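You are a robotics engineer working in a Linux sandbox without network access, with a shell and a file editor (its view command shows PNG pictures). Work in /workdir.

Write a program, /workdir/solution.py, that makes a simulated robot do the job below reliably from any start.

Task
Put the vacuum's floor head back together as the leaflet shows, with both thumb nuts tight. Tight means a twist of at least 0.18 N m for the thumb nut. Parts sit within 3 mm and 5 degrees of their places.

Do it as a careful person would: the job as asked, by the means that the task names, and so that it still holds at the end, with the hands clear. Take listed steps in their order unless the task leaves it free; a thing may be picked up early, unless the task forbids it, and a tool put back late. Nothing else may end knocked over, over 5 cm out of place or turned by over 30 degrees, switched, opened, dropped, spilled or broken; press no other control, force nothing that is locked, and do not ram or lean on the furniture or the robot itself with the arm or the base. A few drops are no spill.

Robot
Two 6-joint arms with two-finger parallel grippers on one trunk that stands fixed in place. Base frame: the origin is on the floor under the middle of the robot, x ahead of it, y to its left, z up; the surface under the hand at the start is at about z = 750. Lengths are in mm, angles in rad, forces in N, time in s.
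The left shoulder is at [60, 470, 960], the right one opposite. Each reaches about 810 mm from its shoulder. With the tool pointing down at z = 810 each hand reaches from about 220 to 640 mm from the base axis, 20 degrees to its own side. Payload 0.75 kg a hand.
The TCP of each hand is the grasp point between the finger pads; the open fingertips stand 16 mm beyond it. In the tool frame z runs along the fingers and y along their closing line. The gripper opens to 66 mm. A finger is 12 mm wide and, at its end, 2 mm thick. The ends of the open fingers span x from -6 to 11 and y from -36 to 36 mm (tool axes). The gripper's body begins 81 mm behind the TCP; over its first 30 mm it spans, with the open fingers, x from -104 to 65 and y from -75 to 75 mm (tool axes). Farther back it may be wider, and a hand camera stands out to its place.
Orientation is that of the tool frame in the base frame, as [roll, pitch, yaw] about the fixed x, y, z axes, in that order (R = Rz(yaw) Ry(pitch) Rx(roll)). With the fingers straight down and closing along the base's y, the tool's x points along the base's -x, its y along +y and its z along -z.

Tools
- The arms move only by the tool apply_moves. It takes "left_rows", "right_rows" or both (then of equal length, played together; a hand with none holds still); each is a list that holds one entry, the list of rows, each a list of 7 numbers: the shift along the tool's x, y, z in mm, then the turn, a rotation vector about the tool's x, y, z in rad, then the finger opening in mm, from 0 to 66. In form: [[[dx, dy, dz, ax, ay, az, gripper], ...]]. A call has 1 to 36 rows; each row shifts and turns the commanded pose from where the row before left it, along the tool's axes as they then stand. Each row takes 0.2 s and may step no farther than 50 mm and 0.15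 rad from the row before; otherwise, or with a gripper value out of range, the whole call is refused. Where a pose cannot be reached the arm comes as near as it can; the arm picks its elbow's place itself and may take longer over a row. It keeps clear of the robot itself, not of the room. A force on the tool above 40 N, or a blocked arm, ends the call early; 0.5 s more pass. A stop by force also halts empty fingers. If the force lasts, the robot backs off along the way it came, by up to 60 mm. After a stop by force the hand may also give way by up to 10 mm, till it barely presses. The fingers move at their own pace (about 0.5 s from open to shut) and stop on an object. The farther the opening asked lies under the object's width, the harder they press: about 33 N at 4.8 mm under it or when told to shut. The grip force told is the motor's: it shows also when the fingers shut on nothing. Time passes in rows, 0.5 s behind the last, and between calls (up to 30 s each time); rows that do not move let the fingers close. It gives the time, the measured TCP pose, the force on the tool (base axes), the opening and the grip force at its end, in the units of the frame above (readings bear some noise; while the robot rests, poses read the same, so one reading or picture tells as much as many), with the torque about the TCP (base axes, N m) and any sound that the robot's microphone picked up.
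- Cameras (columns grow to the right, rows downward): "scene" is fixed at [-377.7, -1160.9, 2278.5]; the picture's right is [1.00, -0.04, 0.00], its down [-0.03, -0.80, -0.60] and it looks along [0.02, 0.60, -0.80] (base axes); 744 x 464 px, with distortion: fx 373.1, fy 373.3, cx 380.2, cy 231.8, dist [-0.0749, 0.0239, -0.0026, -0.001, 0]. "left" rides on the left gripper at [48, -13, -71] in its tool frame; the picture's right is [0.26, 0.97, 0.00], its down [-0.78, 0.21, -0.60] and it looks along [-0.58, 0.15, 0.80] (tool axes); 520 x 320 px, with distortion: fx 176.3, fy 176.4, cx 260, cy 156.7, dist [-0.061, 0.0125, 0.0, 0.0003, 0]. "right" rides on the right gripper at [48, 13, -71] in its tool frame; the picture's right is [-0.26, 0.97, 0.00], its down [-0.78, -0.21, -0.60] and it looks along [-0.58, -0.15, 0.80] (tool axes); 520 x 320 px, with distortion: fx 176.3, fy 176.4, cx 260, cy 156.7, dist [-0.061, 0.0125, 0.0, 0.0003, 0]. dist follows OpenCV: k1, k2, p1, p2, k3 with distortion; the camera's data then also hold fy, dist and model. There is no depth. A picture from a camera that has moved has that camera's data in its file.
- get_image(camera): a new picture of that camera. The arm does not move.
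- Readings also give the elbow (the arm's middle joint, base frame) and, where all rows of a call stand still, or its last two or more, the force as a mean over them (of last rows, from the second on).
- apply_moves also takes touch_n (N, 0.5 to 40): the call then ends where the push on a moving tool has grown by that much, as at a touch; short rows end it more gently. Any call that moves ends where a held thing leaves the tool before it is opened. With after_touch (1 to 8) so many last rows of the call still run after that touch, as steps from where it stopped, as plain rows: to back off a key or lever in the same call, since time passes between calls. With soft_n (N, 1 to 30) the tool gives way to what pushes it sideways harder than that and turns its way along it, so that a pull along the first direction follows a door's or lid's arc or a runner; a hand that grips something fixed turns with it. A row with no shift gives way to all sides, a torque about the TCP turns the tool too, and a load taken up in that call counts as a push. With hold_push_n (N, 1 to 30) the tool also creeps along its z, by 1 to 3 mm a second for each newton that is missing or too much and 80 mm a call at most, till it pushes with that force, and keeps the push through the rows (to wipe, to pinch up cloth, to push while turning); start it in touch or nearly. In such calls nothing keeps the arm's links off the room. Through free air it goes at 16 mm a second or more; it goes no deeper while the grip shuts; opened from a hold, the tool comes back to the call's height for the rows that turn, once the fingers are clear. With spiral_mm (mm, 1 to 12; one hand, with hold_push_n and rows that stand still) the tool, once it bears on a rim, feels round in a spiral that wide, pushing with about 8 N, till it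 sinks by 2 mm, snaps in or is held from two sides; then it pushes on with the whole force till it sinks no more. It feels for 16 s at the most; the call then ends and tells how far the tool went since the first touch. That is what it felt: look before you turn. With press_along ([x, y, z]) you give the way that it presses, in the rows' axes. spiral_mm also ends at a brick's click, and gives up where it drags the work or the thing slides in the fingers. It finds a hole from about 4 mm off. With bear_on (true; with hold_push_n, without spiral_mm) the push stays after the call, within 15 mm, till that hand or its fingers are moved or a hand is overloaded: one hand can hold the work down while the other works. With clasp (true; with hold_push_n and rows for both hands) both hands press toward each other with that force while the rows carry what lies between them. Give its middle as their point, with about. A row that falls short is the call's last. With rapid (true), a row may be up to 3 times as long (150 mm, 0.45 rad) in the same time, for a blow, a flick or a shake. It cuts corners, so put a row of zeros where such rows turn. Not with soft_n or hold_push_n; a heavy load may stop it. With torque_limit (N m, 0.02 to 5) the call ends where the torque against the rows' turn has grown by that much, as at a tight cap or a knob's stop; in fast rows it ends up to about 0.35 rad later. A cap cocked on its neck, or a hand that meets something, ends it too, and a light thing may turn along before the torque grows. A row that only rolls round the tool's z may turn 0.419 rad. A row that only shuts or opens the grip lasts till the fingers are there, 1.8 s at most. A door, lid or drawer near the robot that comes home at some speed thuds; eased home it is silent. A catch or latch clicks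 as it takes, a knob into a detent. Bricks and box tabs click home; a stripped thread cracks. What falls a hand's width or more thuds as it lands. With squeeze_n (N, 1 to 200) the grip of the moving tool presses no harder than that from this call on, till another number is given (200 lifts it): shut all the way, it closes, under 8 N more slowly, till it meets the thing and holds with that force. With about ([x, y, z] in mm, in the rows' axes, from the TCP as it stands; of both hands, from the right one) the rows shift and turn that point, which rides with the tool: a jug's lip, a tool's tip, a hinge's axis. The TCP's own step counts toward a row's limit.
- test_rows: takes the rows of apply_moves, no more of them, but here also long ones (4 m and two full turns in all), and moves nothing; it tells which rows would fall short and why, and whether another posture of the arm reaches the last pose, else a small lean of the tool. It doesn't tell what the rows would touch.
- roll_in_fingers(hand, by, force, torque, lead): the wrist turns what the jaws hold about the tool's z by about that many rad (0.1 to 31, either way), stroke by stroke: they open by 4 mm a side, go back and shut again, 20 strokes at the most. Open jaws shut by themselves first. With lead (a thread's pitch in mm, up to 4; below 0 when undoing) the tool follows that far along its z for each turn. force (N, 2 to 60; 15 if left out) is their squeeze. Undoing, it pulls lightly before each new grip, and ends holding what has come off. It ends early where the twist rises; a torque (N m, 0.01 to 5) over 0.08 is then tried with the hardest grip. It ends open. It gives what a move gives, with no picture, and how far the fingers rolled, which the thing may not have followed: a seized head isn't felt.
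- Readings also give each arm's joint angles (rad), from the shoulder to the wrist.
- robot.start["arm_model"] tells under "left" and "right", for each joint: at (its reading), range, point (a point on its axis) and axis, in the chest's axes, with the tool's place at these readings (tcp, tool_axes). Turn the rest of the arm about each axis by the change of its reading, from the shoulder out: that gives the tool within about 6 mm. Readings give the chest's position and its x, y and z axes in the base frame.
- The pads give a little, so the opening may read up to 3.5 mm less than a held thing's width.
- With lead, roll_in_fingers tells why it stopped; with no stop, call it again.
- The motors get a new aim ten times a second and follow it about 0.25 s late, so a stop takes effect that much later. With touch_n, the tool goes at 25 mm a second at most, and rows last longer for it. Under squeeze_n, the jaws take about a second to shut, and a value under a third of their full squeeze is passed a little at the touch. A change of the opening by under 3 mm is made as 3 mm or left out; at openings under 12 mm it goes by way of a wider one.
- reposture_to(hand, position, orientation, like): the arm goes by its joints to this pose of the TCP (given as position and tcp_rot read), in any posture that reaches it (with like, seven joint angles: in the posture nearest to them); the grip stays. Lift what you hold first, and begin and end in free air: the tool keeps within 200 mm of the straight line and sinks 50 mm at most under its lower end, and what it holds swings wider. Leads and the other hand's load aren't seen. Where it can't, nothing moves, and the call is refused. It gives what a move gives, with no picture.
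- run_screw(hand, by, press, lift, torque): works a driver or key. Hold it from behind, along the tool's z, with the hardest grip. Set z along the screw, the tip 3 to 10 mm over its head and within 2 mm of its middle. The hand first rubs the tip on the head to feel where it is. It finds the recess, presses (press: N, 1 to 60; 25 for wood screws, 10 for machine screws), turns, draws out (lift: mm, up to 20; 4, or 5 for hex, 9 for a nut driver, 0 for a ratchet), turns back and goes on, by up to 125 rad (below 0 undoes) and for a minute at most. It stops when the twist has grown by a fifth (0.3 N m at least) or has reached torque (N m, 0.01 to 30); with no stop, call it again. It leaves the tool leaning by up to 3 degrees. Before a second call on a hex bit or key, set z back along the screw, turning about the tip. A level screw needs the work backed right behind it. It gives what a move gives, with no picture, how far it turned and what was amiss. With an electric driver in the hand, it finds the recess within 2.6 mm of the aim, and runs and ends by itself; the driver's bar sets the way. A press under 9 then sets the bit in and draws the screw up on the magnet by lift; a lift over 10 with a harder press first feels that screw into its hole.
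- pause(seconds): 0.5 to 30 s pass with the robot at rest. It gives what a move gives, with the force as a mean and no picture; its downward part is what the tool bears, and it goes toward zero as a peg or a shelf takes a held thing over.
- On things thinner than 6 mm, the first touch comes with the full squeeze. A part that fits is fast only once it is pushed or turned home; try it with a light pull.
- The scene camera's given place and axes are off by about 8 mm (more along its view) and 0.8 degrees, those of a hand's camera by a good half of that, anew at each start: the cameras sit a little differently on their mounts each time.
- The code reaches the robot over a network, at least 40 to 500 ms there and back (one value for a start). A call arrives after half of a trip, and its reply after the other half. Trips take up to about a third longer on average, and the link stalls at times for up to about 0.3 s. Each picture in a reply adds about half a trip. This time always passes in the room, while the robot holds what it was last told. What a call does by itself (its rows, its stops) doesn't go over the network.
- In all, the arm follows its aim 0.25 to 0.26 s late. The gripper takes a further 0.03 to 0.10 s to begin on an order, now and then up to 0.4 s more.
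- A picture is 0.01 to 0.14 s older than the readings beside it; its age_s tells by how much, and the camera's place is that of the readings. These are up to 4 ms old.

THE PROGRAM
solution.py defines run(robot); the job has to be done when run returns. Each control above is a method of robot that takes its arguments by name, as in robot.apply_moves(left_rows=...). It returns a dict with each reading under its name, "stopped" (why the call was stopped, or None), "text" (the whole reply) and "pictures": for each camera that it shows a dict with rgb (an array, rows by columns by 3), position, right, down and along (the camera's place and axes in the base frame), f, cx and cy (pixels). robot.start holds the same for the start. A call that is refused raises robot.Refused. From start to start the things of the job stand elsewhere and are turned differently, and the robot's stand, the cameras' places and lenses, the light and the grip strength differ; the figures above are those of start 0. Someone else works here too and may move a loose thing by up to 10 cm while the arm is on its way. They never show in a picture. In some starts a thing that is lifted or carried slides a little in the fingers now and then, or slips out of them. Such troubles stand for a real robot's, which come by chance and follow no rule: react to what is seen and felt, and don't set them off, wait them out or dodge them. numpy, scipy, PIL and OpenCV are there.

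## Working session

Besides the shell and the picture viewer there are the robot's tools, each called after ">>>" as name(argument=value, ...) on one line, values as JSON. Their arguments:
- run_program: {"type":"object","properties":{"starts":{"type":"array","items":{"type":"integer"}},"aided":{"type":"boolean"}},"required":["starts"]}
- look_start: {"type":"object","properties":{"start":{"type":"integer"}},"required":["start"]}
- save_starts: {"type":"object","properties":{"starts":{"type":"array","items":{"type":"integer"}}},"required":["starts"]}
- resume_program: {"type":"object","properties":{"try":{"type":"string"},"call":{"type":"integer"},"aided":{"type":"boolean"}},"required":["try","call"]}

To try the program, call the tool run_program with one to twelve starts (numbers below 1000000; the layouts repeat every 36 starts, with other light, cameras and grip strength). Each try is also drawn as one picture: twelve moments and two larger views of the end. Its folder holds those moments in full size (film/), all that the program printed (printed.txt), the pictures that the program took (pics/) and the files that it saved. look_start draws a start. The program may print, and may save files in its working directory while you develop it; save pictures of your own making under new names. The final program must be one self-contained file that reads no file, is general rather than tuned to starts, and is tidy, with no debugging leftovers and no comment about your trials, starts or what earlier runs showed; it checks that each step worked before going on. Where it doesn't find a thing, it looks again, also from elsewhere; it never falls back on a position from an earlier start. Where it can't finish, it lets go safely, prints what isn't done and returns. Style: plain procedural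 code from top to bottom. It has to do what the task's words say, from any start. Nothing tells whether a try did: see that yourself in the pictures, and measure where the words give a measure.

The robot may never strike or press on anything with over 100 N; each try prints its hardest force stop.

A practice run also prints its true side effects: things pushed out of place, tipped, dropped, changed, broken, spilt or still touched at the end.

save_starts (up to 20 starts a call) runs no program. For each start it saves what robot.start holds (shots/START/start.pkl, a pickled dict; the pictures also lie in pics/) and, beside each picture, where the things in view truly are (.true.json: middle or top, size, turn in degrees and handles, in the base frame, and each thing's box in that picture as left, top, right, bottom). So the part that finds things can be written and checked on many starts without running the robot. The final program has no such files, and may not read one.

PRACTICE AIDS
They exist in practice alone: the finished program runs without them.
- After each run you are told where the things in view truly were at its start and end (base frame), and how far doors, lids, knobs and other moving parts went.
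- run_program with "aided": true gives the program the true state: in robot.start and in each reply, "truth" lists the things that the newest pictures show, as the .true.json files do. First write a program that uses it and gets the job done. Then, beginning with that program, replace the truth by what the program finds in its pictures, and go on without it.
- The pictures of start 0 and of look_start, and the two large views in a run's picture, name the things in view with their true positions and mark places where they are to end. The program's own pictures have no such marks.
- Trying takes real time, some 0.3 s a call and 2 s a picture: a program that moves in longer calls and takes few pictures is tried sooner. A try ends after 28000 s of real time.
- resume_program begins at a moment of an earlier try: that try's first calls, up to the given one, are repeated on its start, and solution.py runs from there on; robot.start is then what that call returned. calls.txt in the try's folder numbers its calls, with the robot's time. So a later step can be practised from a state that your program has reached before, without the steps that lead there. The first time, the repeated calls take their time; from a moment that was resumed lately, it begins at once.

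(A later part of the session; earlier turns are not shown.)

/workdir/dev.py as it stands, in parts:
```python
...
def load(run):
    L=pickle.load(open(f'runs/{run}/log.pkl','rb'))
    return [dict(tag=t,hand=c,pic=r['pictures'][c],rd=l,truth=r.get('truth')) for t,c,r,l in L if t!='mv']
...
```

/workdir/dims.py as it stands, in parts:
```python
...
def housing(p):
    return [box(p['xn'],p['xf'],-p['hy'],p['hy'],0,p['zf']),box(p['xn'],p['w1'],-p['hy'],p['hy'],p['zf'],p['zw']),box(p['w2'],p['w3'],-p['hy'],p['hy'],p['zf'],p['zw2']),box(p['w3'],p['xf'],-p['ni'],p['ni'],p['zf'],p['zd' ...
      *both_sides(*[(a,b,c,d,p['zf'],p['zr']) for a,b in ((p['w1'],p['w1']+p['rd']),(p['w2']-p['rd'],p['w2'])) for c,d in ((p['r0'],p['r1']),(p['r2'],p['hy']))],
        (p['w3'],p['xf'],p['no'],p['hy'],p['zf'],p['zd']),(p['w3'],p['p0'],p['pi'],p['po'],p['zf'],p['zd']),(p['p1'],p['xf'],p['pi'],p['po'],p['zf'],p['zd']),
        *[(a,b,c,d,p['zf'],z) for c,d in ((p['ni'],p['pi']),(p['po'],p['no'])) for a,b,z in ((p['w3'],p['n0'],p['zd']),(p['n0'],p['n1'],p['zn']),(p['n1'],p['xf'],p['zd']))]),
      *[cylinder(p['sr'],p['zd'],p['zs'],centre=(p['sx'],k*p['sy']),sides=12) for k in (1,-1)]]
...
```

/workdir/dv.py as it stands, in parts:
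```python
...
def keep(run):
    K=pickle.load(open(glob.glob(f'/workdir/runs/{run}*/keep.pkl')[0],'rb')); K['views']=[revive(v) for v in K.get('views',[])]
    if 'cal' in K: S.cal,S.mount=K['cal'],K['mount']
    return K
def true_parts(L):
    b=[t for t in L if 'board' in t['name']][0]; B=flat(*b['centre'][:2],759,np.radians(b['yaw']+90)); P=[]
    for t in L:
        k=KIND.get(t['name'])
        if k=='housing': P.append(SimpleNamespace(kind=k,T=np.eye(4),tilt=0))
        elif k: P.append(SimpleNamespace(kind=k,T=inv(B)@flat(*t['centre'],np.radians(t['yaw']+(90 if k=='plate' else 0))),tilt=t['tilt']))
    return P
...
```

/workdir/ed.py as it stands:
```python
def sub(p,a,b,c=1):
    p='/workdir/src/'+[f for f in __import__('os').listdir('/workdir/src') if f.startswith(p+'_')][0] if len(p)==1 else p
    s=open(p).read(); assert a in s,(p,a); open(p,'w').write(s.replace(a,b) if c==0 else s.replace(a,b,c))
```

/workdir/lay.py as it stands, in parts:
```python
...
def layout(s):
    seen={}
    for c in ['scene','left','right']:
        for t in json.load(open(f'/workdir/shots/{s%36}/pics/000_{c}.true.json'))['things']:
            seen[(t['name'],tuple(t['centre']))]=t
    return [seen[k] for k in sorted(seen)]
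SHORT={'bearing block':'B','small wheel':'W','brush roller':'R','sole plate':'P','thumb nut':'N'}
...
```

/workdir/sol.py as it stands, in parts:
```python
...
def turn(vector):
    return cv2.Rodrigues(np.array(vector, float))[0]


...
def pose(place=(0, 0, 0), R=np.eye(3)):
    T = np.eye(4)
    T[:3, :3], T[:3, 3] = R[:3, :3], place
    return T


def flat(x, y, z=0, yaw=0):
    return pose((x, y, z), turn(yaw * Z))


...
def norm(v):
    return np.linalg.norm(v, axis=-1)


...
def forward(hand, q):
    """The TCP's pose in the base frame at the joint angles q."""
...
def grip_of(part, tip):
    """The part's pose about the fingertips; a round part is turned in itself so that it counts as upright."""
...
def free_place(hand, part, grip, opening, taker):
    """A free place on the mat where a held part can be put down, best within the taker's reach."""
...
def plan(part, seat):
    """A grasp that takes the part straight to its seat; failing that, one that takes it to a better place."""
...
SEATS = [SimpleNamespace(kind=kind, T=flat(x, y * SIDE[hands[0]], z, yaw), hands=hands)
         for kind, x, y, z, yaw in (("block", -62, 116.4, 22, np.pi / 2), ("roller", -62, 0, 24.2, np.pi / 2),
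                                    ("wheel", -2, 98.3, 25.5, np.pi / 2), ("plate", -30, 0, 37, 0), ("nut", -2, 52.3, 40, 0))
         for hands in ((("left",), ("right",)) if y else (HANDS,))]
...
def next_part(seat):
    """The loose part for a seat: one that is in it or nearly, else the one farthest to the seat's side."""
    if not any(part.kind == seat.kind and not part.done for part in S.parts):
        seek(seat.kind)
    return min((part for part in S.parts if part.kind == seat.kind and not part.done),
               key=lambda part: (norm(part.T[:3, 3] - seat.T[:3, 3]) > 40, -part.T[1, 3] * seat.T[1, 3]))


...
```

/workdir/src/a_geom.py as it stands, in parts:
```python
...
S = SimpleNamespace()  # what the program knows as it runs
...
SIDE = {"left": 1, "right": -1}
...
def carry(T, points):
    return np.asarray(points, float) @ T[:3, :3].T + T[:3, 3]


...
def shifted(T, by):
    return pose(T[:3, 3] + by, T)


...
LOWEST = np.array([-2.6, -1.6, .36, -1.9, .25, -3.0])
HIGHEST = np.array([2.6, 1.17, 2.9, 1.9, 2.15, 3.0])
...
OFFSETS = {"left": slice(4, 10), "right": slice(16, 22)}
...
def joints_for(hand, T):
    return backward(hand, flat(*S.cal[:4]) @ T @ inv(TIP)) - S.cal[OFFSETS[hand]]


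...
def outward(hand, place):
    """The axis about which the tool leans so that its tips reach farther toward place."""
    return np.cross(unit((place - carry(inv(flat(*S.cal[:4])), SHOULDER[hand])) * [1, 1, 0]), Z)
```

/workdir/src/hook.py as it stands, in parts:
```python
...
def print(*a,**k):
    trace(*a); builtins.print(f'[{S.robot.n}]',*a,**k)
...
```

```bash
cd /workdir && cat > t28.py <<'E'
import pickle, numpy as np, collections, re
from scipy.optimize import differential_evolution
import sol
np.set_printoptions(precision=1,suppress=True,linewidth=200)
D=pickle.load(open('runs/052_start0/probe.pkl','rb'))
T90=sol.forward('right',np.array([1.15,.33,2.2,-1.25,.7,-.96]))@sol.TIP; print(T90.round(2))
bad=np.array(['body' in o[2] for o in D]+[True]); Ts=np.array([d[0] for d in D]+[T90]); Q=np.array([d[1] for d in D]+[[1.15,.33,2.2,-1.25,.7,-.96]])
def rooms(p):
    x0,z0,bx,bz,br=p[:5]; r=[]
    for k in range(2):
        a,c,rad=p[5+3*k:8+3*k]
        P=Ts[:,:3,3]+Ts[:,:3,:3]@np.array([a,0,c])
        r.append(np.hypot(np.maximum(P[:,0]-x0,0),np.maximum(P[:,2]-z0,0))-rad)
        r.append(np.linalg.norm(P-[bx,-470,bz],axis=1)-rad-br)
    return np.array(r)
def cost(p):
    r=rooms(p).min(0); m=np.where(bad,r,-r)
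    return (np.logaddexp(0,m/3)*np.where(bad,3,1)).sum()
for seed in (1,2):
    f=differential_evolution(cost,[(100,200),(760,1000),(0,120),(800,1000),(0,150),(-110,0),(-230,-100),(20,120),(-30,50),(-110,-50),(20,120)],seed=seed,maxiter=300,popsize=12,tol=1e-3)
    r=rooms(f.x).min(0); print(f.fun,f.x,'missed',(bad&(r>0)).sum(),'false',(~bad&(r<0)).sum(),'worst',np.sort(r[bad])[-8:],r[-1])
    for m in (5,10,15): print(m,(bad&(r>m)).sum(),(~bad&(r<m)).sum())
for i in np.argsort(-np.where(bad,r,-99))[:6]: print(r[i].round(),Ts[i][:3,3],(Ts[i][:3,2]*10),Ts[i][:3,0]*10,Q[i]*10,rooms(f.x)[:,i])
E
time python t28.py
```

```text
[[   0.7    0.     0.7  340.1]
 [   0.    -1.    -0.  -172.7]
 [   0.7    0.    -0.7  821. ]
 [   0.     0.     0.     1. ]]
114.64932343393909 [ 162.8  817.9   81.7  852.1   81.1  -62.  -147.3   70.5   -7.8  -83.9   76. ] missed 9 false 25 worst [0.7 1.4 1.5 1.6 2.  2.  4.7 7.6] 7.606116408843249
5 1 49
10 0 79
15 0 103
114.65708467912106 [ 162.   817.2   83.6  853.3   78.1  -62.1 -147.9   71.7   -7.8  -83.9   77.1] missed 9 false 25 worst [0.6 1.5 1.5 1.6 1.9 2.2 4.7 7.6] 7.611446998352264
5 1 49
10 0 79
15 0 103
8.0 [ 340.1 -172.7  821. ] [ 6.7 -0.  -7.4] [7.4 0.1 6.7] [ 11.5   3.3  22.  -12.5   7.   -9.6] [  7.6 169.3  54.1 201. ]
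5.0 [230.6 -49.8 773. ] [-0.6  4.7 -8.8] [-4.8  7.6  4.4] [10.4  4.6 20.4  9.   3.8 12.9] [ 50.7 206.8   4.7 250.9]
2.0 [ 287.7 -326.9  780.7] [ 1.1 -7.2 -6.9] [9.9 0.2 1.4] [  9.8   5.4  20.6  -5.5  12.5 -17.5] [  2.2 129.2  33.3 121.4]
2.0 [235.6 -75.8 763.3] [ 0.2  2.4 -9.7] [-3.3  9.2  2.2] [11.   4.7 19.7  1.9  4.9 21.8] [ 47.4 199.3   1.9 242.8]
2.0 [ 249.4 -230.3  783. ] [ 2.1 -3.7 -9. ] [ 5.1  8.3 -2.2] [ 11.5   3.7  21.1  -4.3   9.7 -27.5] [ 44.1 125.2   1.6 146. ]
1.0 [ 243.4 -365.8  785.4] [ 2.6 -1.9 -9.5] [-1.8  9.5 -2.4] [ 8.4 -0.  26.9 -6.9  5.3 28.1] [63.  25.   1.5 24.7]
real	0m12.794s
user	0m13.186s
sys	0m0.059s
```

```bash
cd /workdir && mkdir -p old/v8 && cp src/*.py old/v8/ && cat > e1.py <<'E'
from ed import sub
sub('a','''def reaches(hand, *poses):
    angles = np.array([joints_for(hand, T) for T in poses])
    both = np.r_[angles, angles + S.cal[OFFSETS[hand]]]
    return bool(np.all(both > LOWEST) and np.all(both < HIGHEST))
''','''def in_range(hand, q):
    both = np.array([q, q + S.cal[OFFSETS[hand]]])
    return np.all(both > LOWEST) and np.all(both < HIGHEST)


def clear_of_robot(hand, q):
    """Whether the gripper, taken as two balls, keeps off the robot's stand and the foot of its own arm."""
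    balls = carry(forward(hand, q), [(-58, 0, -131), (-4, 0, -68)])
    stand, foot = norm(np.maximum(balls[:, ::2] - [163, 818], 0)), norm(balls - [82, 470 * SIDE[hand], 852]) - 81
    return np.all(np.minimum(stand, foot) > [86, 83])


def reaches(hand, *poses):
    angles = [joints_for(hand, T) for T in poses]
    return all(in_range(hand, q) for q in angles) and all(clear_of_robot(hand, q) for q in angles)
''')
sub('b','''    if not reaches(hand, poses[-1]):
        raise''','''    if not in_range(hand, joints_for(hand, poses[-1])):
        raise''')
sub('b','''    """T lifted to at least that height, drawn in toward the shoulder as far as the reach needs."""
    T = shifted(T, Z * max(0, height - T[2, 3]))
    for _ in range(30):
        if reaches(hand, T):
            break
        T = shifted(T, 4 * np.cross(outward(hand, T[:3, 3]), Z))
    return T
''','''    """T lifted to at least that height, and shifted toward the shoulder or from it as far as the reach needs."""
    T = shifted(T, Z * max(0, height - T[2, 3]))
    inward = np.cross(outward(hand, T[:3, 3]), Z)
    poses = (shifted(T, by * inward) for by in sorted(range(-40, 121, 4), key=abs))
    return next((near for near in poses if reaches(hand, near)), T)
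''')
E
python e1.py; cat lay.py; python lay.py | head -50; cat rp.py dv.py
```

```text
import json,glob,sys,pickle,numpy as np
def layout(s):
    seen={}
    for c in ['scene','left','right']:
        for t in json.load(open(f'/workdir/shots/{s%36}/pics/000_{c}.true.json'))['things']:
            seen[(t['name'],tuple(t['centre']))]=t
    return [seen[k] for k in sorted(seen)]
SHORT={'bearing block':'B','small wheel':'W','brush roller':'R','sole plate':'P','thumb nut':'N'}
if __name__=='__main__':
  for s in range(36):
    L=layout(s); b=[t for t in L if 'board' in t['name']][0]['centre']
    out=f'{s} ({b[0]:.0f},{b[1]:.0f})'
    for t in L:
        if t['name'] in SHORT:
            c=np.array(t['centre'])-[b[0],b[1],759]
            out+=f" {SHORT[t['name']]}{c[0]:.0f},{c[1]:.0f},{c[2]:.0f}"+(f"/{t['yaw']:.0f}" if t['name']!='thumb nut' else '')+(f"t{t['tilt']:.0f}" if t['tilt'] else '')
    print(out)
0 (485,0) B-181,74,18/138 B-114,345,18/52 R90,250,16/-178 W-182,-333,20/-46 W140,-118,20/130 P45,-295,15/-90 N-142,-408,6 N-63,-162,6
1 (485,0) B-174,52,18/84 B-160,236,18/177 R38,283,16/132 W-179,-222,20/-131 W-170,-296,20/13 P45,-295,15/-90 N-186,-351,6 N-53,-429,6
2 (485,-50) B-203,144,9/12 B-144,334,18/-90 R-25,285,16/178 W-141,-340,20/57 W-76,-212,20/46 P87,-295,13/-109t2 N-167,-258,6 N-127,-140,6
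3 (535,0) B-164,125,18/129 B-133,336,18/68 R45,270,16/-16 W-173,-208,20/-9 W-163,28,20/52 P45,-295,15/-90 N-171,-156,6 N120,-135,6
4 (485,50) B-172,138,18/29 B-139,-36,18/178 R-50,236,16/-47t9 W-138,-149,20/139 W-116,-432,20/124 P45,-295,15/-90 N-106,-359,6 N-53,-257,6
5 (485,50) B-154,209,18/29 B-151,51,18/29 R34,375,16/134 W-74,-222,20/33 W139,-310,20/165 P45,-295,15/-90 N-196,-335,2t43 N-185,-397,6
6 (535,50) B-147,289,18/164 B-127,356,18/-176 R44,248,16/-50 W-138,38,20/155 W-58,-340,20/-13 P45,-295,15/-90 N-200,-353,0t25 N-84,-417,6
7 (485,-50) B-180,318,18/28 B-169,34,18/124 R40,370,16/62 W-172,-349,20/-134 W-142,-113,20/-93 P115,-291,7/-88 N-147,-167,6 N134,-134,6
8 (485,50) B-181,297,18/-151 B-119,277,18/132 R82,328,16/70 W-179,-337,20/-164 W-167,-26,20/-115 P45,-295,15/-90 N-199,-212,1t33 N-114,-254,6
9 (485,50) B-183,58,18/93 B-182,215,18/-102 R65,358,16/97 W-171,-350,20/66 W-86,-161,20/-175 P45,-295,15/-90 N-86,-427,6 N-54,-214,6
10 (485,-50) B-175,128,18/147 B-126,336,18/-168 R-105,345,16/102t67 W-176,-340,20/-117 W-129,-405,20/-1 P45,-295,15/-90 N131,-107,6 N136,-158,6
11 (485,50) B-164,-83,18/57 B-143,14,18/11 R-55,351,16/-118 W-60,-168,20/-28 W130,-92,20/-173 P45,-295,15/-90 N-196,-278,3t43 N-110,-428,6
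12 (485,100) B-172,97,18/-72 B-128,237,18/61 R53,352,16/-173 W-144,40,20/-123 W-91,-188,20/-122 P132,-357,10/-10t3 N-130,-322,6 N-89,-243,6
13 (485,50) B-164,177,18/107 B-122,72,18/-180 R98,301,16/-156 W-68,-363,20/0 W-52,-188,20/176 P45,-295,15/-90 N-181,-148,6 N-155,-446,2t44
14 (535,50) B-189,126,18/82 B-143,190,18/-177 R132,336,16/106t21 W-162,-79,20/179 W-148,-431,20/153 P45,-295,15/-90 N-67,-194,6 N151,-233,6
15 (485,-50) B-182,226,18/27 B-137,52,18/-127 R76,325,16/131 W-105,-418,20/-83 W-60,-290,20/-9 P45,-295,15/-90 N-179,-117,6 N-144,-274,6
16 (485,50) B-170,-47,18/179 B-109,171,18/-50 R99,407,16/119t67 W-184,37,20/-58 W-179,-342,20/-2 P87,-340,15/-94 N-181,-243,6 N-119,-336,6
17 (585,100) B-182,-87,18/-155 B-114,177,18/-16 R39,302,16/-18 W-173,-368,20/-6 W-157,51,20/42 P45,-295,15/-90 N-86,-336,6 N134,-257,6
18 (485,-50) B-134,83,18/-64 B-124,231,18/85 R49,327,16/-17 W-121,-183,20/-1 W-53,-208,20/160 P97,-301,16/-82t7 N-196,-196,3t42 N-196,-55,2t44
19 (485,-50) B-180,268,18/121 B-136,180,18/-32 R87,276,16/24 W-139,-110,20/38 W-56,-315,20/-95 P45,-295,15/-90 N-157,-271,6 N-138,-395,6
20 (535,-50) B-158,179,18/123 B-134,305,18/2 R2,361,18/112t1 W-174,-393,20/-146 W-78,-295,20/-90 P45,-295,15/-90 N-146,-323,6 N154,-132,6
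21 (535,-50) B-185,-10,18/-160 B-157,124,18/-155 R66,342,16/-170t42 W-187,-113,20/-116 W-64,-171,20/-14 P104,-272,15/88 N-171,-415,6 N-119,-434,6
22 (485,-50) B-166,281,18/104 B-163,155,18/-163 R-67,334,16/76 W-150,-327,20/41 W-79,-307,20/-172 P45,-295,15/-90 N-168,-260,6 N-61,-195,6
23 (535,-50) B-175,338,18/54 B-127,338,18/-173 R22,181,16/11 W-155,32,20/-3 W-152,-266,20/47 P45,-295,15/-90 N-81,-180,6 N128,-77,6
24 (535,100) B-155,79,18/104 B-128,19,18/171 R-84,322,16/4 W-133,-388,20/-10 W138,-210,20/-5 P45,-295,15/-90 N-177,-181,6 N-85,-156,6
25 (485,0) B-142,226,18/28 B-137,371,18/-19 R29,328,16/60 W-175,-279,20/92 W-151,-17,20/13 P45,-295,15/-90 N-151,-438,6 N138,-117,6
26 (535,0) B-188,199,18/129 B-105,387,18/-130 R59,314,16/30 W-130,-140,20/-32 W130,-98,20/-106 P99,-331,15/91 N-178,-381,6
27 (485,0) B-185,134,18/63 B-134,137,18/-162 R-71,299,16/24 W-149,40,20/72 W-135,-318,20/-44 P45,-295,15/-90 N-145,-377,6 N-131,-165,6
28 (535,0) B-180,347,18/-93 B128,112,18/-143 R72,272,16/116 W-134,-365,20/-4 W-70,-225,20/151 P78,-352,13/2t3 N-196,-170,2t46 N-131,-179,6
29 (485,-50) B-182,182,18/122 B-158,-106,18/89 R-5,201,16/-3 W-143,22,20/3 W-93,-321,20/-178 P45,-295,15/-90 N-71,-386,6 N-45,-302,6
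import pickle,glob,sys,os,importlib
class Fake:
    class Refused(Exception): pass
    def __init__(s,run,upto=None):
        s.L=pickle.load(open(glob.glob(f'/workdir/runs/{run}*/log.pkl')[0],'rb')); s.start=s.L[0][2]; s.i=0; s.upto=upto
    def __getattr__(s,name):
        def f(**kw):
            s.i+=1
            if s.i>=len(s.L) or s.i==s.upto: raise KeyboardInterrupt('end of log')
            n,k,out=s.L[s.i]
            if n!=name: raise KeyboardInterrupt(f'diverged at {s.i}: {name} vs {n}')
            return out
        return f
def replay(run,upto=None):
    import solution
    solution.dump=lambda:None; solution.checkpoint=lambda n:None
    try: solution.run(Fake(run,upto))
    except KeyboardInterrupt as e: print(e)
    return solution
if __name__=='__main__': replay(sys.argv[1])
import pickle,sys,os,time,glob,numpy as np,cv2
os.system('cd /workdir; cat src/[a-z]_*.py > sol.py')
from sol import *
from dev import montage,gam
from lay import layout
np.set_printoptions(precision=2,suppress=True,linewidth=220)
KIND={'bearing block':'block','small wheel':'wheel','brush roller':'roller','sole plate':'plate','thumb nut':'nut','floor head housing':'housing'}
def revive(v):
    v=SimpleNamespace(**v); v.rgb=v.rgb.astype(np.float32); v.free=v.free.astype(np.float32); v.smooth=cv2.GaussianBlur(v.rgb,(0,0),.6); return v
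def keep(run):
    K=pickle.load(open(glob.glob(f'/workdir/runs/{run}*/keep.pkl')[0],'rb')); K['views']=[revive(v) for v in K.get('views',[])]
    if 'cal' in K: S.cal,S.mount=K['cal'],K['mount']
    return K
def true_parts(L):
    b=[t for t in L if 'board' in t['name']][0]; B=flat(*b['centre'][:2],759,np.radians(b['yaw']+90)); P=[]
    for t in L:
        k=KIND.get(t['name'])
        if k=='housing': P.append(SimpleNamespace(kind=k,T=np.eye(4),tilt=0))
        elif k: P.append(SimpleNamespace(kind=k,T=inv(B)@flat(*t['centre'],np.radians(t['yaw']+(90 if k=='plate' else 0))),tilt=t['tilt']))
    return P
def overlay(v,parts,sc=3,g=.7,others=True):
    im=cv2.resize(gam(v.rgb,g),None,fx=sc,fy=sc,interpolation=cv2.INTER_CUBIC)
    for p in parts:
        for u in edges_seen(v,p.kind,p.T,[o for o in parts if o is not p] if others else ())[1]: cv2.circle(im,tuple(((u+.5)*sc-.5).round().astype(int).tolist()),1 if sc>2.5 else 0,(0,255,255),-1)
    return im
def crop(v,parts,place,half=40,sc=5,g=.6):
    c=project(v,np.array(place,float)).round().astype(int); im=np.pad(overlay(v,parts,sc,g),((200*sc,200*sc),(200*sc,200*sc),(0,0))); c=np.clip(c,-100,[620,420])+200
    return im[(c[1]-half)*sc:(c[1]+half)*sc,(c[0]-half)*sc:(c[0]+half)*sc]
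def data(n):
    K=pickle.load(open(f'/workdir/data/{n}.pkl','rb')); S.cal,S.mount=K['cal'],K['mount']; S.out=S.held=None
    S.housing,S.parts=SimpleNamespace(kind='housing',T=flat(-1.5,0)),[]
    return [revive(v) for v in K['views']],K['true']
def cp(run,name):
    c=pickle.load(open(glob.glob(f'/workdir/runs/{run}*/cp_{name}.pkl')[0],'rb')); S.__dict__.update(c['S']); return c['n']
import sol
sol.say=lambda *a:print(*a); sol.note=sol.spy=lambda *a:NoneTraceback (most recent call last):
  File "/workdir/lay.py", line 11, in <module>
    L=layout(s); b=[t for t in L if 'board' in t['name']][0]['centre']
                   ~~~~~~~~~~~~~~~~~~~~~~~~~~~~~~~~~~~~~~^^^
IndexError: list index out of range
```

```bash
cd /workdir && ls shots | tr '\n' ' '; ls shots/30/pics; python - <<'E'
from lay import *
for s in range(30,36):
    L=layout(s); h=[t for t in L if 'housing' in t['name']][0]['centre']; B=[t['centre'] for t in L if 'board' in t['name']]
    print(s,h,B,[(SHORT[t['name']],np.round(t['centre']).tolist()) for t in L if t['name'] in SHORT])
E
grep -l "plan(" t*.py
```

```text
0 1 10 11 12 13 14 15 16 17 18 19 2 20 21 22 23 24 25 26 27 28 29 3 30 31 32 33 34 35 4 5 6 7 8 9 000_left.json
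000_left.png
000_left.true.json
000_right.json
000_right.png
000_right.true.json
000_scene.json
000_scene.png
000_scene.true.json
30 [584.0, -50.0, 781.0] [] [('B', [396.0, -94.0, 777.0]), ('B', [508.0, 112.0, 777.0]), ('R', [644.0, 267.0, 775.0]), ('W', [401.0, -143.0, 779.0]), ('W', [456.0, -89.0, 779.0]), ('P', [630.0, -345.0, 774.0]), ('N', [387.0, -244.0, 761.0]), ('N', [733.0, -297.0, 765.0])]
31 [483.0, 50.0, 781.0] [[485.0, 50.0, 764.0]] [('B', [317.0, -1.0, 777.0]), ('B', [590.0, 215.0, 777.0]), ('R', [503.0, 245.0, 775.0]), ('W', [309.0, -110.0, 779.0]), ('W', [630.0, -266.0, 779.0]), ('P', [530.0, -245.0, 774.0]), ('N', [299.0, -259.0, 765.0]), ('N', [345.0, -320.0, 765.0])]
32 [534.0, 50.0, 781.0] [[535.0, 50.0, 764.0]] [('B', [350.0, 207.0, 777.0]), ('B', [353.0, 307.0, 777.0]), ('R', [470.0, 394.0, 775.0]), ('W', [348.0, -84.0, 779.0]), ('W', [355.0, -147.0, 779.0]), ('P', [580.0, -245.0, 774.0]), ('N', [374.0, -231.0, 765.0]), ('N', [480.0, -180.0, 765.0])]
33 [484.0, 100.0, 781.0] [[485.0, 100.0, 764.0]] [('B', [315.0, 255.0, 777.0]), ('B', [333.0, 352.0, 777.0]), ('R', [572.0, 379.0, 775.0]), ('W', [336.0, 72.0, 779.0]), ('W', [615.0, -20.0, 779.0]), ('P', [497.0, -198.0, 769.0]), ('N', [328.0, -35.0, 765.0]), ('N', [433.0, -70.0, 765.0])]
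34 [534.0, 50.0, 781.0] [[535.0, 50.0, 764.0]] [('B', [406.0, 229.0, 777.0]), ('B', [422.0, 377.0, 777.0]), ('R', [610.0, 347.0, 775.0]), ('W', [381.0, 7.0, 779.0]), ('W', [470.0, -241.0, 779.0]), ('P', [580.0, -245.0, 774.0]), ('N', [338.0, -195.0, 762.0]), ('N', [669.0, -198.0, 765.0])]
35 [484.0, -50.0, 781.0] [[485.0, -50.0, 764.0]] [('B', [321.0, 33.0, 777.0]), ('B', [337.0, 281.0, 777.0]), ('R', [578.0, 224.0, 775.0]), ('W', [306.0, -425.0, 779.0]), ('W', [617.0, -166.0, 779.0]), ('P', [530.0, -345.0, 774.0]), ('N', [289.0, -259.0, 761.0]), ('N', [621.0, -285.0, 765.0])]
```

```bash
cd /workdir && cat > pl.py <<'E'
from dv import *
import sol
K=keep('051_start81')
def setup(s):
    L=layout(s); h=[t for t in L if 'housing' in t['name']][0]['centre']
    if not any('board' in t['name'] for t in L): L.append(dict(name='board',centre=[585,-50,764],yaw=-90))
    b=[t for t in L if 'board' in t['name']][0]['centre']
    S.cal=np.r_[b[0],b[1],759,np.zeros(25)]; S.home=S.cal[[0,1,3]]; S.mishaps=0; S.dice=np.random.default_rng(0)
    S.cal[np.r_[4:10,16:22]]=np.random.default_rng(s).normal(size=12)*.02
    S.housing=SimpleNamespace(kind='housing',T=flat(-2,0),place=np.eye(4),done=True)
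    S.parts=[p for p in true_parts(L) if p.kind!='housing']
    for p in S.parts:
        p.done=False
        if p.kind=='nut' and p.tilt: p.T=pose(p.T[:3,3],turn(np.radians(p.tilt)*(-Y if p.T[0,3]<-190 else X)))
    S.out=S.held=None
for s in map(int,sys.argv[1:]):
    setup(s); out=f'{s}:'; t=time.time()
    def put(p,g):
        T=free_place(g.hand,p,grip_of(p,g.T),g.opening,g.taker)[1]; p.T=T
        return f'>({T[0,3]:.0f},{T[1,3]:.0f})'
    for p in S.parts:
        margin = 12 if p.kind in ("wheel", "roller") else 4
        if np.any(np.abs(p.T[:2, 3]) > np.array([190, 440]) - margin):
            try: g=plan(p,None); out+=f' e{p.kind[0]}{g.hand[0].upper()}{np.arccos(-g.T[2,2]):.1f}'+put(p,g)
            except Trouble as e: out+=f' e{p.kind[0]} FAIL'
    S.cal[:2]=max(420,S.home[0]-155),0; out+=' |'
    for seat in SEATS:
        try:
            if not any(p.kind==seat.kind and not p.done for p in S.parts): continue
            p=next_part(seat)
            for i in range(5):
                g=plan(p,seat); out+=f' {p.kind[0]}{g.hand[0].upper()}{np.arccos(-g.T[2,2]):.1f}'
                if g.direct: p.T=S.housing.T@seat.T; p.done=True; break
                out+=put(p,g)
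            else: out+=' LOOP'; p.done=True
        except Trouble as e: out+=f' {seat.kind} FAIL'; p.done=True
    print(out.replace('0.0',''),f'{time.time()-t:.0f}s')
E
(python pl.py $(seq 0 17) > o1.txt 2>&1 &  python pl.py $(seq 18 35) > o2.txt 2>&1; wait); cat o1.txt o2.txt
```

```text
Traceback (most recent call last):
  File "/workdir/pl.py", line 3, in <module>
    K=keep('051_start81')
  File "/workdir/dv.py", line 11, in keep
    K=pickle.load(open(glob.glob(f'/workdir/runs/{run}*/keep.pkl')[0],'rb')); K['views']=[revive(v) for v in K.get('views',[])]
                       ~~~~~~~~~~~~~~~~~~~~~~~~~~~~~~~~~~~~~~~~~~~^^^
IndexError: list index out of range
Traceback (most recent call last):
  File "/workdir/pl.py", line 3, in <module>
    K=keep('051_start81')
  File "/workdir/dv.py", line 11, in keep
    K=pickle.load(open(glob.glob(f'/workdir/runs/{run}*/keep.pkl')[0],'rb')); K['views']=[revive(v) for v in K.get('views',[])]
                       ~~~~~~~~~~~~~~~~~~~~~~~~~~~~~~~~~~~~~~~~~~~^^^
IndexError: list index out of range
```

```bash
cd /workdir && ls -la runs/051_start81 runs/051_start82 | cut -c24-; ls runs/*/log.pkl | wc -l; ls runs/*/keep.pkl | tr '\n' ' '; ls data | wc -l;  sed -i "s/^K=keep('051_start81')/cp('051_start81','stock')/" pl.py; (python pl.py $(seq 0 17) > o1.txt 2>&1 &  python pl.py $(seq 18 35) > o2.txt 2>&1; wait); cat o1.txt o2.txt
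```

```text
ent    4096 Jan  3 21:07 .
ent    4096 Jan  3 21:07 ..
ent   12877 Jan  1  1970 calls.txt
ent   11862 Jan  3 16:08 cp_back.pkl
ent    9593 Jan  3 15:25 cp_edges.pkl
ent    9593 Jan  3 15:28 cp_haul.pkl
ent   11862 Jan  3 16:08 cp_park.pkl
ent    9917 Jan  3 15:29 cp_s0.pkl
ent   10241 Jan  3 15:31 cp_s1.pkl
ent   10565 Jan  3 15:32 cp_s2.pkl
ent   10727 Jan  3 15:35 cp_s3.pkl
ent   11051 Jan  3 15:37 cp_s4.pkl
ent   11375 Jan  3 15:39 cp_s5.pkl
ent   11545 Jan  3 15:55 cp_s6.pkl
ent   11876 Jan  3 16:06 cp_s7.pkl
ent    9593 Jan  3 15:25 cp_stock.pkl
ent 1592179 Jan  1  1970 film.png
ent     100 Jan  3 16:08 printed.txt
ent   89294 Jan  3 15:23 solution.py
ent   12006 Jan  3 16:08 trace.txt



ent    4096 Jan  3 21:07 .
ent    4096 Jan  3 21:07 ..
ent   16657 Jan  1  1970 calls.txt
ent   12186 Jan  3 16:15 cp_back.pkl
ent    9593 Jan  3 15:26 cp_edges.pkl
ent    9593 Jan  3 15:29 cp_haul.pkl
ent   12186 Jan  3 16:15 cp_park.pkl
ent    9917 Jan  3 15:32 cp_s0.pkl
ent   10241 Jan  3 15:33 cp_s1.pkl
ent   10566 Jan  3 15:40 cp_s2.pkl
ent   10890 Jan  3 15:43 cp_s3.pkl
ent   11214 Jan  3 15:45 cp_s4.pkl
ent   11538 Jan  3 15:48 cp_s5.pkl
ent   11869 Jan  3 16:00 cp_s6.pkl
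ent   12200 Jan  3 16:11 cp_s7.pkl
ent    9593 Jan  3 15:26 cp_stock.pkl
ent 1549429 Jan  1  1970 film.png
ent     302 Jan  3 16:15 printed.txt
ent   89294 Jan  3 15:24 solution.py
ent   15142 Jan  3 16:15 trace.txt
84
runs/011_start0/keep.pkl runs/012_start0/keep.pkl runs/013_start0/keep.pkl runs/014_start0/keep.pkl runs/015_start0/keep.pkl runs/016_start10/keep.pkl runs/016_start17/keep.pkl runs/016_start2/keep.pkl runs/016_start5/keep.pkl runs/017_start0/keep.pkl runs/018_start0/keep.pkl runs/018_start25/keep.pkl runs/019_start0/keep.pkl runs/019_start25/keep.pkl runs/020_start0/keep.pkl runs/020_start1/keep.pkl runs/020_start25/keep.pkl runs/021_start12/keep.pkl runs/021_start17/keep.pkl runs/022_start0/keep.pkl runs/023_start0/keep.pkl runs/024_start0/keep.pkl runs/025_start0/keep.pkl runs/026_start0/keep.pkl runs/027_start0/keep.pkl runs/028_start0/keep.pkl runs/029_start0/keep.pkl runs/030_start0/keep.pkl runs/031_start0/keep.pkl runs/032_start0/keep.pkl runs/033_start0/keep.pkl runs/034_start0/keep.pkl runs/035_start0/keep.pkl runs/036_start0/keep.pkl runs/037_start0/keep.pkl runs/038_start0/keep.pkl runs/039_start0/keep.pkl runs/040_start0/keep.pkl runs/041_start0/keep.pkl runs/042_start0/keep.pkl runs/043_start0/keep.pkl runs/044_start0/keep.pkl runs/045_start36/keep.pkl runs/045_start37/keep.pkl runs/045_start38/keep.pkl runs/045_start39/keep.pkl runs/045_start40/keep.pkl runs/045_start41/keep.pkl runs/045_start42/keep.pkl runs/045_start43/keep.pkl runs/045_start44/keep.pkl runs/045_start45/keep.pkl runs/045_start46/keep.pkl runs/045_start47/keep.pkl runs/046_start48/keep.pkl runs/046_start49/keep.pkl runs/046_start50/keep.pkl runs/046_start51/keep.pkl runs/046_start52/keep.pkl runs/046_start53/keep.pkl runs/046_start54/keep.pkl runs/046_start55/keep.pkl runs/046_start56/keep.pkl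 runs/046_start57/keep.pkl runs/046_start58/keep.pkl runs/046_start59/keep.pkl runs/047_start60/keep.pkl runs/047_start61/keep.pkl runs/047_start62/keep.pkl runs/047_start63/keep.pkl runs/047_start64/keep.pkl runs/047_start65/keep.pkl runs/047_start66/keep.pkl runs/047_start67/keep.pkl runs/047_start68/keep.pkl runs/047_start69/keep.pkl runs/047_start70/keep.pkl runs/047_start71/keep.pkl runs/049_start76/keep.pkl runs/051_start90/keep.pkl 36
0: ewR>(-145,-340) | bL bR rL wR0.2>(-145,-40) wL wR pR0.1 nR>(-145,-40) nL nR 5s
1: ewR>(-145,-160) | bL bR rL wR>(-145,-40) wL wR pR0.1 nR>(-145,-40) nL nR 6s
2: ebL>(-145,200) | bL bL>(-145,40) bR rL wR>(-145,-40) wL wR pR0.1 nR>(-145,-40) nL nR 6s
3: | bL bL>(-145,80) bR0.1 rL wL wR pR0.1 nR0.1>(-145,-40) nL nR 7s
4: ewR>(-160,-380) | bL bR rL wR>(-145,-40) wL wR pR nR>(-145,-40) nL nR 7s
5: enR>(-130,-360) | bL bR rL wR>(-145,-40) wL wR pR0.1 nR>(-145,-40) nL nR0.1 9s
6: enR>(-145,-360) | bL bL>(-145,-40) bR rL wL wR pR0.1 nR>(-145,-40) nL nR 8s
7: | bL bR rL wL0.6 wR pR0.1 nR0.1>(-145,-40) nL nR 5s
8: ewR>(-145,-360) enR>(-145,-160) | bL0.2 bL>(-145,40) bR rL wL wR pR0.1 nR>(-145,-40) nL nR 9s
9: | bL bR rL wL0.6 wR pR0.1 nR>(-145,-40) nL nR 6s
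10: | bL>(-145,240) bL bR0.2 rL wR>(-145,-40) wL wR pR0.1 nR0.2>(-145,-40) nL nR0.1 6s
11: enR>(-145,-360) | bL bR rL wR0.2>(-145,-40) wL wR pR0.1 nR>(-145,-40) nL nR 9s
12: | bL bL>(-145,-40) bR rL wL wR pR nR>(-145,-40) nL nR 6s
13: enR>(-145,-380) | bL bR0.1 rL wR>(-145,-40) wL wR pR0.1 nR>(-145,-40) nL nR 6s
14: ebL>(-145,40) ewR>(-145,-380) | bL bR rL wL0.1 wR pR0.1 nR>(-145,-40) nL nR 5s
15: | bL bR rL wR>(-145,-40) wL wR pR0.1 nL0.2 nR 3s
16: ewL>(-145,40) ewR>(-70,-380) | bL bR rL wL wR pR nR0.1>(-145,-40) nL nR 4s
17: | bL bR0.1 rL wL wR pR0.1 nR>(-145,-40) nL nR 6s
18: enR>(-145,-360) enR>(-145,-40) | bL bR0.1 rL wL0.7 wR pR0.1 nL nR 7s
19: | bL bL>(-145,40) bR rL wL0.2 wR pR0.1 nR>(-145,-40) nL nR 6s
20: | bL bL>(-145,40) bR rL wR>(-145,-40) wL wR pR nR0.2>(-145,-40) nL nR 7s
21: ewR>(-145,-120) | bL bL>(-145,-20) bR rL wL0.6 wR pR nR>(-145,-40) nL nR 9s
22: | bL bL>(-145,40) bR rL wR>(-145,-40) wL wR pR0.1 nR>(-145,-40) nL nR 7s
23: | bL bL>(-145,-40) bR rL wL wR pR0.1 nR0.2>(-145,-40) nL nR 7s
24: | bL bR rL wR>(-145,-40) wL wR pR0.1 nR>(-145,-40) nL nR 5s
25: enR>(-145,-380) | bL bL>(-145,80) bR0.2 rL wL wR pR0.1 nR0.2>(-145,-40) nL nR 6s
26: ebL>(-145,200) | bL bL>(-145,40) bR rL wR0.3>(-145,-40) wL wR pR nR>(-145,-40) nL 9s
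27: | bL bL>(-145,-40) bR rL wL wR pR0.1 nR>(-145,-40) nL nR 5s
28: enR>(-145,-120) | bL bL0.2>(-145,40) bR rL wR>(-145,-40) wL wR pR nL0.2 nR 5s
29: | bL bR rL wL wR pR0.1 nR>(-145,-40) nL nR 6s
30: ebR>(-145,20) ewR>(-145,-100) enR>(-145,-160) | bL bR rL wL wR pR0.1 nR>(-145,-40) nL nR 7s
31: | bL0.1>(110,120) bL bR rL wL0.6 wR pR0.1 nR>(-145,-40) nL nR 6s
32: ewR>(-145,-40) ewR>(-145,-160) | bL bL>(-145,40) bR rL wL wR pR nR>(-145,-40) nL nR 7s
33: | bL bL>(-145,40) bR rL wL wR0.2 pR0.1 nL0.2 nR 3s
34: enR>(-145,-360) | bL bL>(-145,40) bR rL wL wR pR0.1 nR>(-145,-40) nL nR 10s
35: ewR>(-145,-380) enR>(-145,-120) | bL bR0.1 rL wR0.2>(-145,-40) wL wR pR0.1 nL0.2 nR 5s
```

```bash
cd /workdir && ls data | tr '\n' ' '; grep -l "data(" t*.py; cat t27.py | head -40; python - <<'E'
from dv import *
for r in ('047_start60','047_start61','049_start76','044_start0','040_start0'):
    K=keep(r); print(r,[(i,v.tag) for i,v in enumerate(K['views']) if 'roller' in v.tag][:12])
E
```

```text
36.pkl 37.pkl 38.pkl 39.pkl 40.pkl 41.pkl 42.pkl 43.pkl 44.pkl 45.pkl 46.pkl 47.pkl 48.pkl 49.pkl 50.pkl 51.pkl 52.pkl 53.pkl 54.pkl 55.pkl 56.pkl 57.pkl 58.pkl 59.pkl 60.pkl 61.pkl 62.pkl 63.pkl 64.pkl 65.pkl 66.pkl 67.pkl 68.pkl 69.pkl 70.pkl 71.pkl t23.py
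t24.py
t25.py
t26.py
from dv import *
def ends(view,H):
    ys=np.arange(-115,115.1,.25)
    pts=carry(H,np.stack(np.broadcast_arrays(np.array([-66,-62,-58.])[:,None],ys,np.array([37.3,37.9,37.3])[:,None]),-1))
    rgb=sample(view.smooth,project(view,pts))
    o=((rgb[...,0]-rgb[...,2])/(20+rgb.sum(2))).max(0); g=(rgb[...,1]-rgb[...,2]).max(0)
    return ys,g,o
import matplotlib; Traceback (most recent call last):
  File "<stdin>", line 3, in <module>
AttributeError: 'types.SimpleNamespace' object has no attribute 'tag'
```

```bash
cd /workdir && cat t26.py && python - <<'E'
from dv import *
for r in ('049_start76','044_start0','040_start0'):
    K=keep(r); print(r,[(i,v.tag) for i,v in enumerate(K['views']) if 'roller' in getattr(v,'tag','')][:12])
E
grep -h "roller" runs/051_start*/trace.txt | grep -E "seat|ends|refit" | head -70
```

```text
from dv import *
import sol
sol.spy=lambda *a:None
R=[]
for n in eval(sys.argv[1]):
    V,T=data(n); cal=S.cal.copy()
    for i,v in enumerate(V):
        c=project(v,np.array([-30.,0,30]))
        if norm(v.cam[:2,3]-[-30,0])>330: continue
        true=v.cam.copy()
        S.cal=np.r_[520,0,759,np.zeros(25)]; S.cov=np.diag(np.r_[80,80,2,.05,np.tile([.025]*6+[.5]*3+[.002]*3,2)]**2)
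        for h in HANDS: S.cal[MOUNT[h]]=cal[MOUNT[h]]
        S.looked={v.hand:v.q}; v.mat=v.free; locate(v)
        sh=[fit('housing',flat(-1.5+dx,dy),[v],[2.5,1.5,0,0,0,.01])[1] for dx,dy in ((0,0),(0,50),(0,-50))]
        e=gap(true,v.cam)[:3]; R.append((n,i,v.located,norm(e),*sh))
        if not v.located or norm(e)>4 or sh[0]<max(sh[1:])+.03: print(n,i,v.hand,v.located,e.round(),np.round(sh,2),true[:3,3].round())
R=np.array(R); g=R[(R[:,2]>0)&(R[:,3]<4)]; print(len(R),len(g),np.percentile(g[:,4],[0,5,50]),np.percentile(g[:,5:].max(1),[50,95,100]))
049_start76 [(26, '156 refit roller 0.86'), (27, '163 held roller 0.78'), (28, '166 held roller 0.85'), (32, '177 refit roller 0.82'), (33, '177 refit roller 0.82'), (36, '185 refit roller 0.81'), (37, '185 refit roller 0.81'), (40, '193 refit roller 0.79'), (41, '193 refit roller 0.79'), (44, '201 refit roller 0.81'), (45, '201 refit roller 0.81'), (48, '209 refit roller 0.82')]
044_start0 []
040_start0 []
[118] seat roller [126.68 358.25  -9.09   0.01]
[122]    refit roller [0.8 1.7 0.5] [ 6.  0. 12.] 0.89 126
[143]    refit roller [-0.3  0.   0.9] [  5. -43.   3.] 0.70 295
[143] seat roller [-0.21 -0.89  0.9   0.01]
[151] seat roller [-40.9  344.43  -8.     0.  ]
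[155]    refit roller [ 2.1 -1.6 -0.6] [ 0. -0. -1.] 0.80 130
[172] seat roller [-34.33 324.56  -9.06   0.  ]
[175]    refit roller [ 0.1  0.2 -0.2] [ 1.  0. -1.] 0.68 129
[206]    refit roller [1.4 0.7 1.9] [ 53. -11. -28.] 0.54 286
[206] seat roller [2.42 0.43 1.88 0.05]
[214]    refit roller [-1.9  0.3  2.7] [17.  9. 25.] 0.55 290
[214] seat roller [0.72 0.57 4.56 0.07]
[222]    refit roller [-0.4 -2.3  4.5] [ 95. -13.   8.] 0.67 284
[222] seat roller [ 0.34 -1.73  9.07  0.17]
[225]    refit roller [ 0.  -2.7  0.2] [ 3. -0.  2.] 0.71 157
[250]    refit roller [ 1.7  3.1 -0.1] [  7. -19.   7.] 0.62 300
[250] seat roller [-77.61  17.85  -8.65   0.01]
[254]    refit roller [0.2 1.6 0.2] [ 1.  0. -2.] 0.80 125
[281]    refit roller [ 0.4 -0.1  0.5] [-12. -34.  10.] 0.77 296
[281] seat roller [ 0.1  -0.05  0.52  0.01]
[165] seat roller [  7.37 349.9   -8.55   0.01]
[169]    refit roller [ 1.7  1.3 -0.6] [ 0.  1. -3.] 0.86 133
[198]    refit roller [-0.8 -0.  -0.1] [  4. -38.   2.] 0.82 294
[198] seat roller [-0.51 -0.37 -0.08  0.  ]
[129] seat roller [115.41 353.59  -7.85   0.  ]
[133]    refit roller [ 1.9  0.8 -0.1] [ 1. -3.  8.] 0.83 131
[159]    refit roller [-0.1 -1.9  1.2] [  9. -43. -13.] 0.70 297
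[159] seat roller [-0.12 -2.76  1.21  0.01]
[181]    refit roller [ 1.  2. -0.] [ 9. -1.  1.] 0.71 292
[181] seat roller [-0.09 -1.07  1.19  0.02]
[152] seat roller [159.05 300.53  -8.98   0.01]
[156]    refit roller [ 1.   0.6 -0. ] [ 0. -0. -8.] 0.83 132
[178]    refit roller [-0.6 -0.6  0.8] [2. 6. 6.] 0.76 294
[178] seat roller [-0.2  -1.34  0.85  0.  ]
[187] seat roller [196.72 336.18  -9.93   0.  ]
[191]    refit roller [-1.2 -2.5  0.2] [-3. -1.  1.] 0.40 124
[199]    refit roller [-2.  -0.  -2.4] [15. -3.  6.] 0.39 303
[205] seat roller [220.81 343.72  -8.18   0.  ]
[208]    refit roller [ 0.1  0.2 -0.3] [-1. -1. -1.] 0.84 126
[237]    refit roller [-0.5 -0.4 -1.1] [ -5. -17.   1.] 0.79 295
[237] seat roller [-0.37 -1.99 -1.1   0.  ]
[256]    refit roller [1.1 0.6 1.1] [ 9. 18.  2.] 0.83 297
[256] seat roller [ 0.12 -0.62  0.04  0.  ]
[119] seat roller [136.47 326.93  -8.61   0.  ]
[123]    refit roller [ 3.   1.2 -0.2] [ 0. -0. -4.] 0.86 123
[146]    refit roller [-0.6 -4.  -0.3] [ 1. -5. 13.] 0.79 297
[146] seat roller [-0.18 -3.74 -0.27  0.  ]
[165]    refit roller [-1.4  4.6  0.2] [12. -2. -8.] 0.80 289
[165] seat roller [-0.4   0.08 -0.11  0.01]
[183] seat roller [159.41 409.47  -8.96   0.01]
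[187]    refit roller [ 2.1  0.3 -0.3] [ 2.  1. -3.] 0.83 123
[217]    refit roller [-0.3  0.3 -0.3] [  5. -36.   1.] 0.79 296
[217] seat roller [-0.12  0.7  -0.26  0.01]
[148] seat roller [ 98.42 302.81  -8.09   0.  ]
[152]    refit roller [-2.5 -8.4 -0.1] [0. 0. 5.] 0.44 124
[160]    refit roller [-0.8 -8.9 -0.4] [-1. -4.  5.] 0.46 242
[160] seat roller [ 87.95 296.98  -8.54   0.01]
[163]    refit roller [-0.4 -0.2 -0.1] [ 0.  1. -4.] 0.43 126
[171]    refit roller [ 1.6 -0.4 -0.9] [ 1.  0. -1.] 0.40 260
[177] seat roller [106.07 320.05  -7.84   0.  ]
[180]    refit roller [ 0.6 -0.2 -0.5] [ 1.  1. -1.] 0.84 124
[204]    refit roller [-0.3 -0.2  0.5] [  5. -46.  -4.] 0.78 297
[204] seat roller [-0.09 -0.84  0.51  0.01]
[142] seat roller [148.91 276.95  -7.96   0.  ]
[146]    refit roller [ 0.7  2.7 -0.6] [ 1. -2. -9.] 0.83 126
[175]    refit roller [-0.5  1.1  0.1] [11. -6.  2.] 0.84 294
[175] seat roller [-0.27  1.71  0.08  0.01]
[194]    refit roller [ 0.6 -4.1  0.1] [-8. -2. -5.] 0.84 300
[194] seat roller [ 0.27 -2.04  0.22  0.  ]
[213]    refit roller [-1.5  1.7  0.1] [4. 4. 2.] 0.84 288
```

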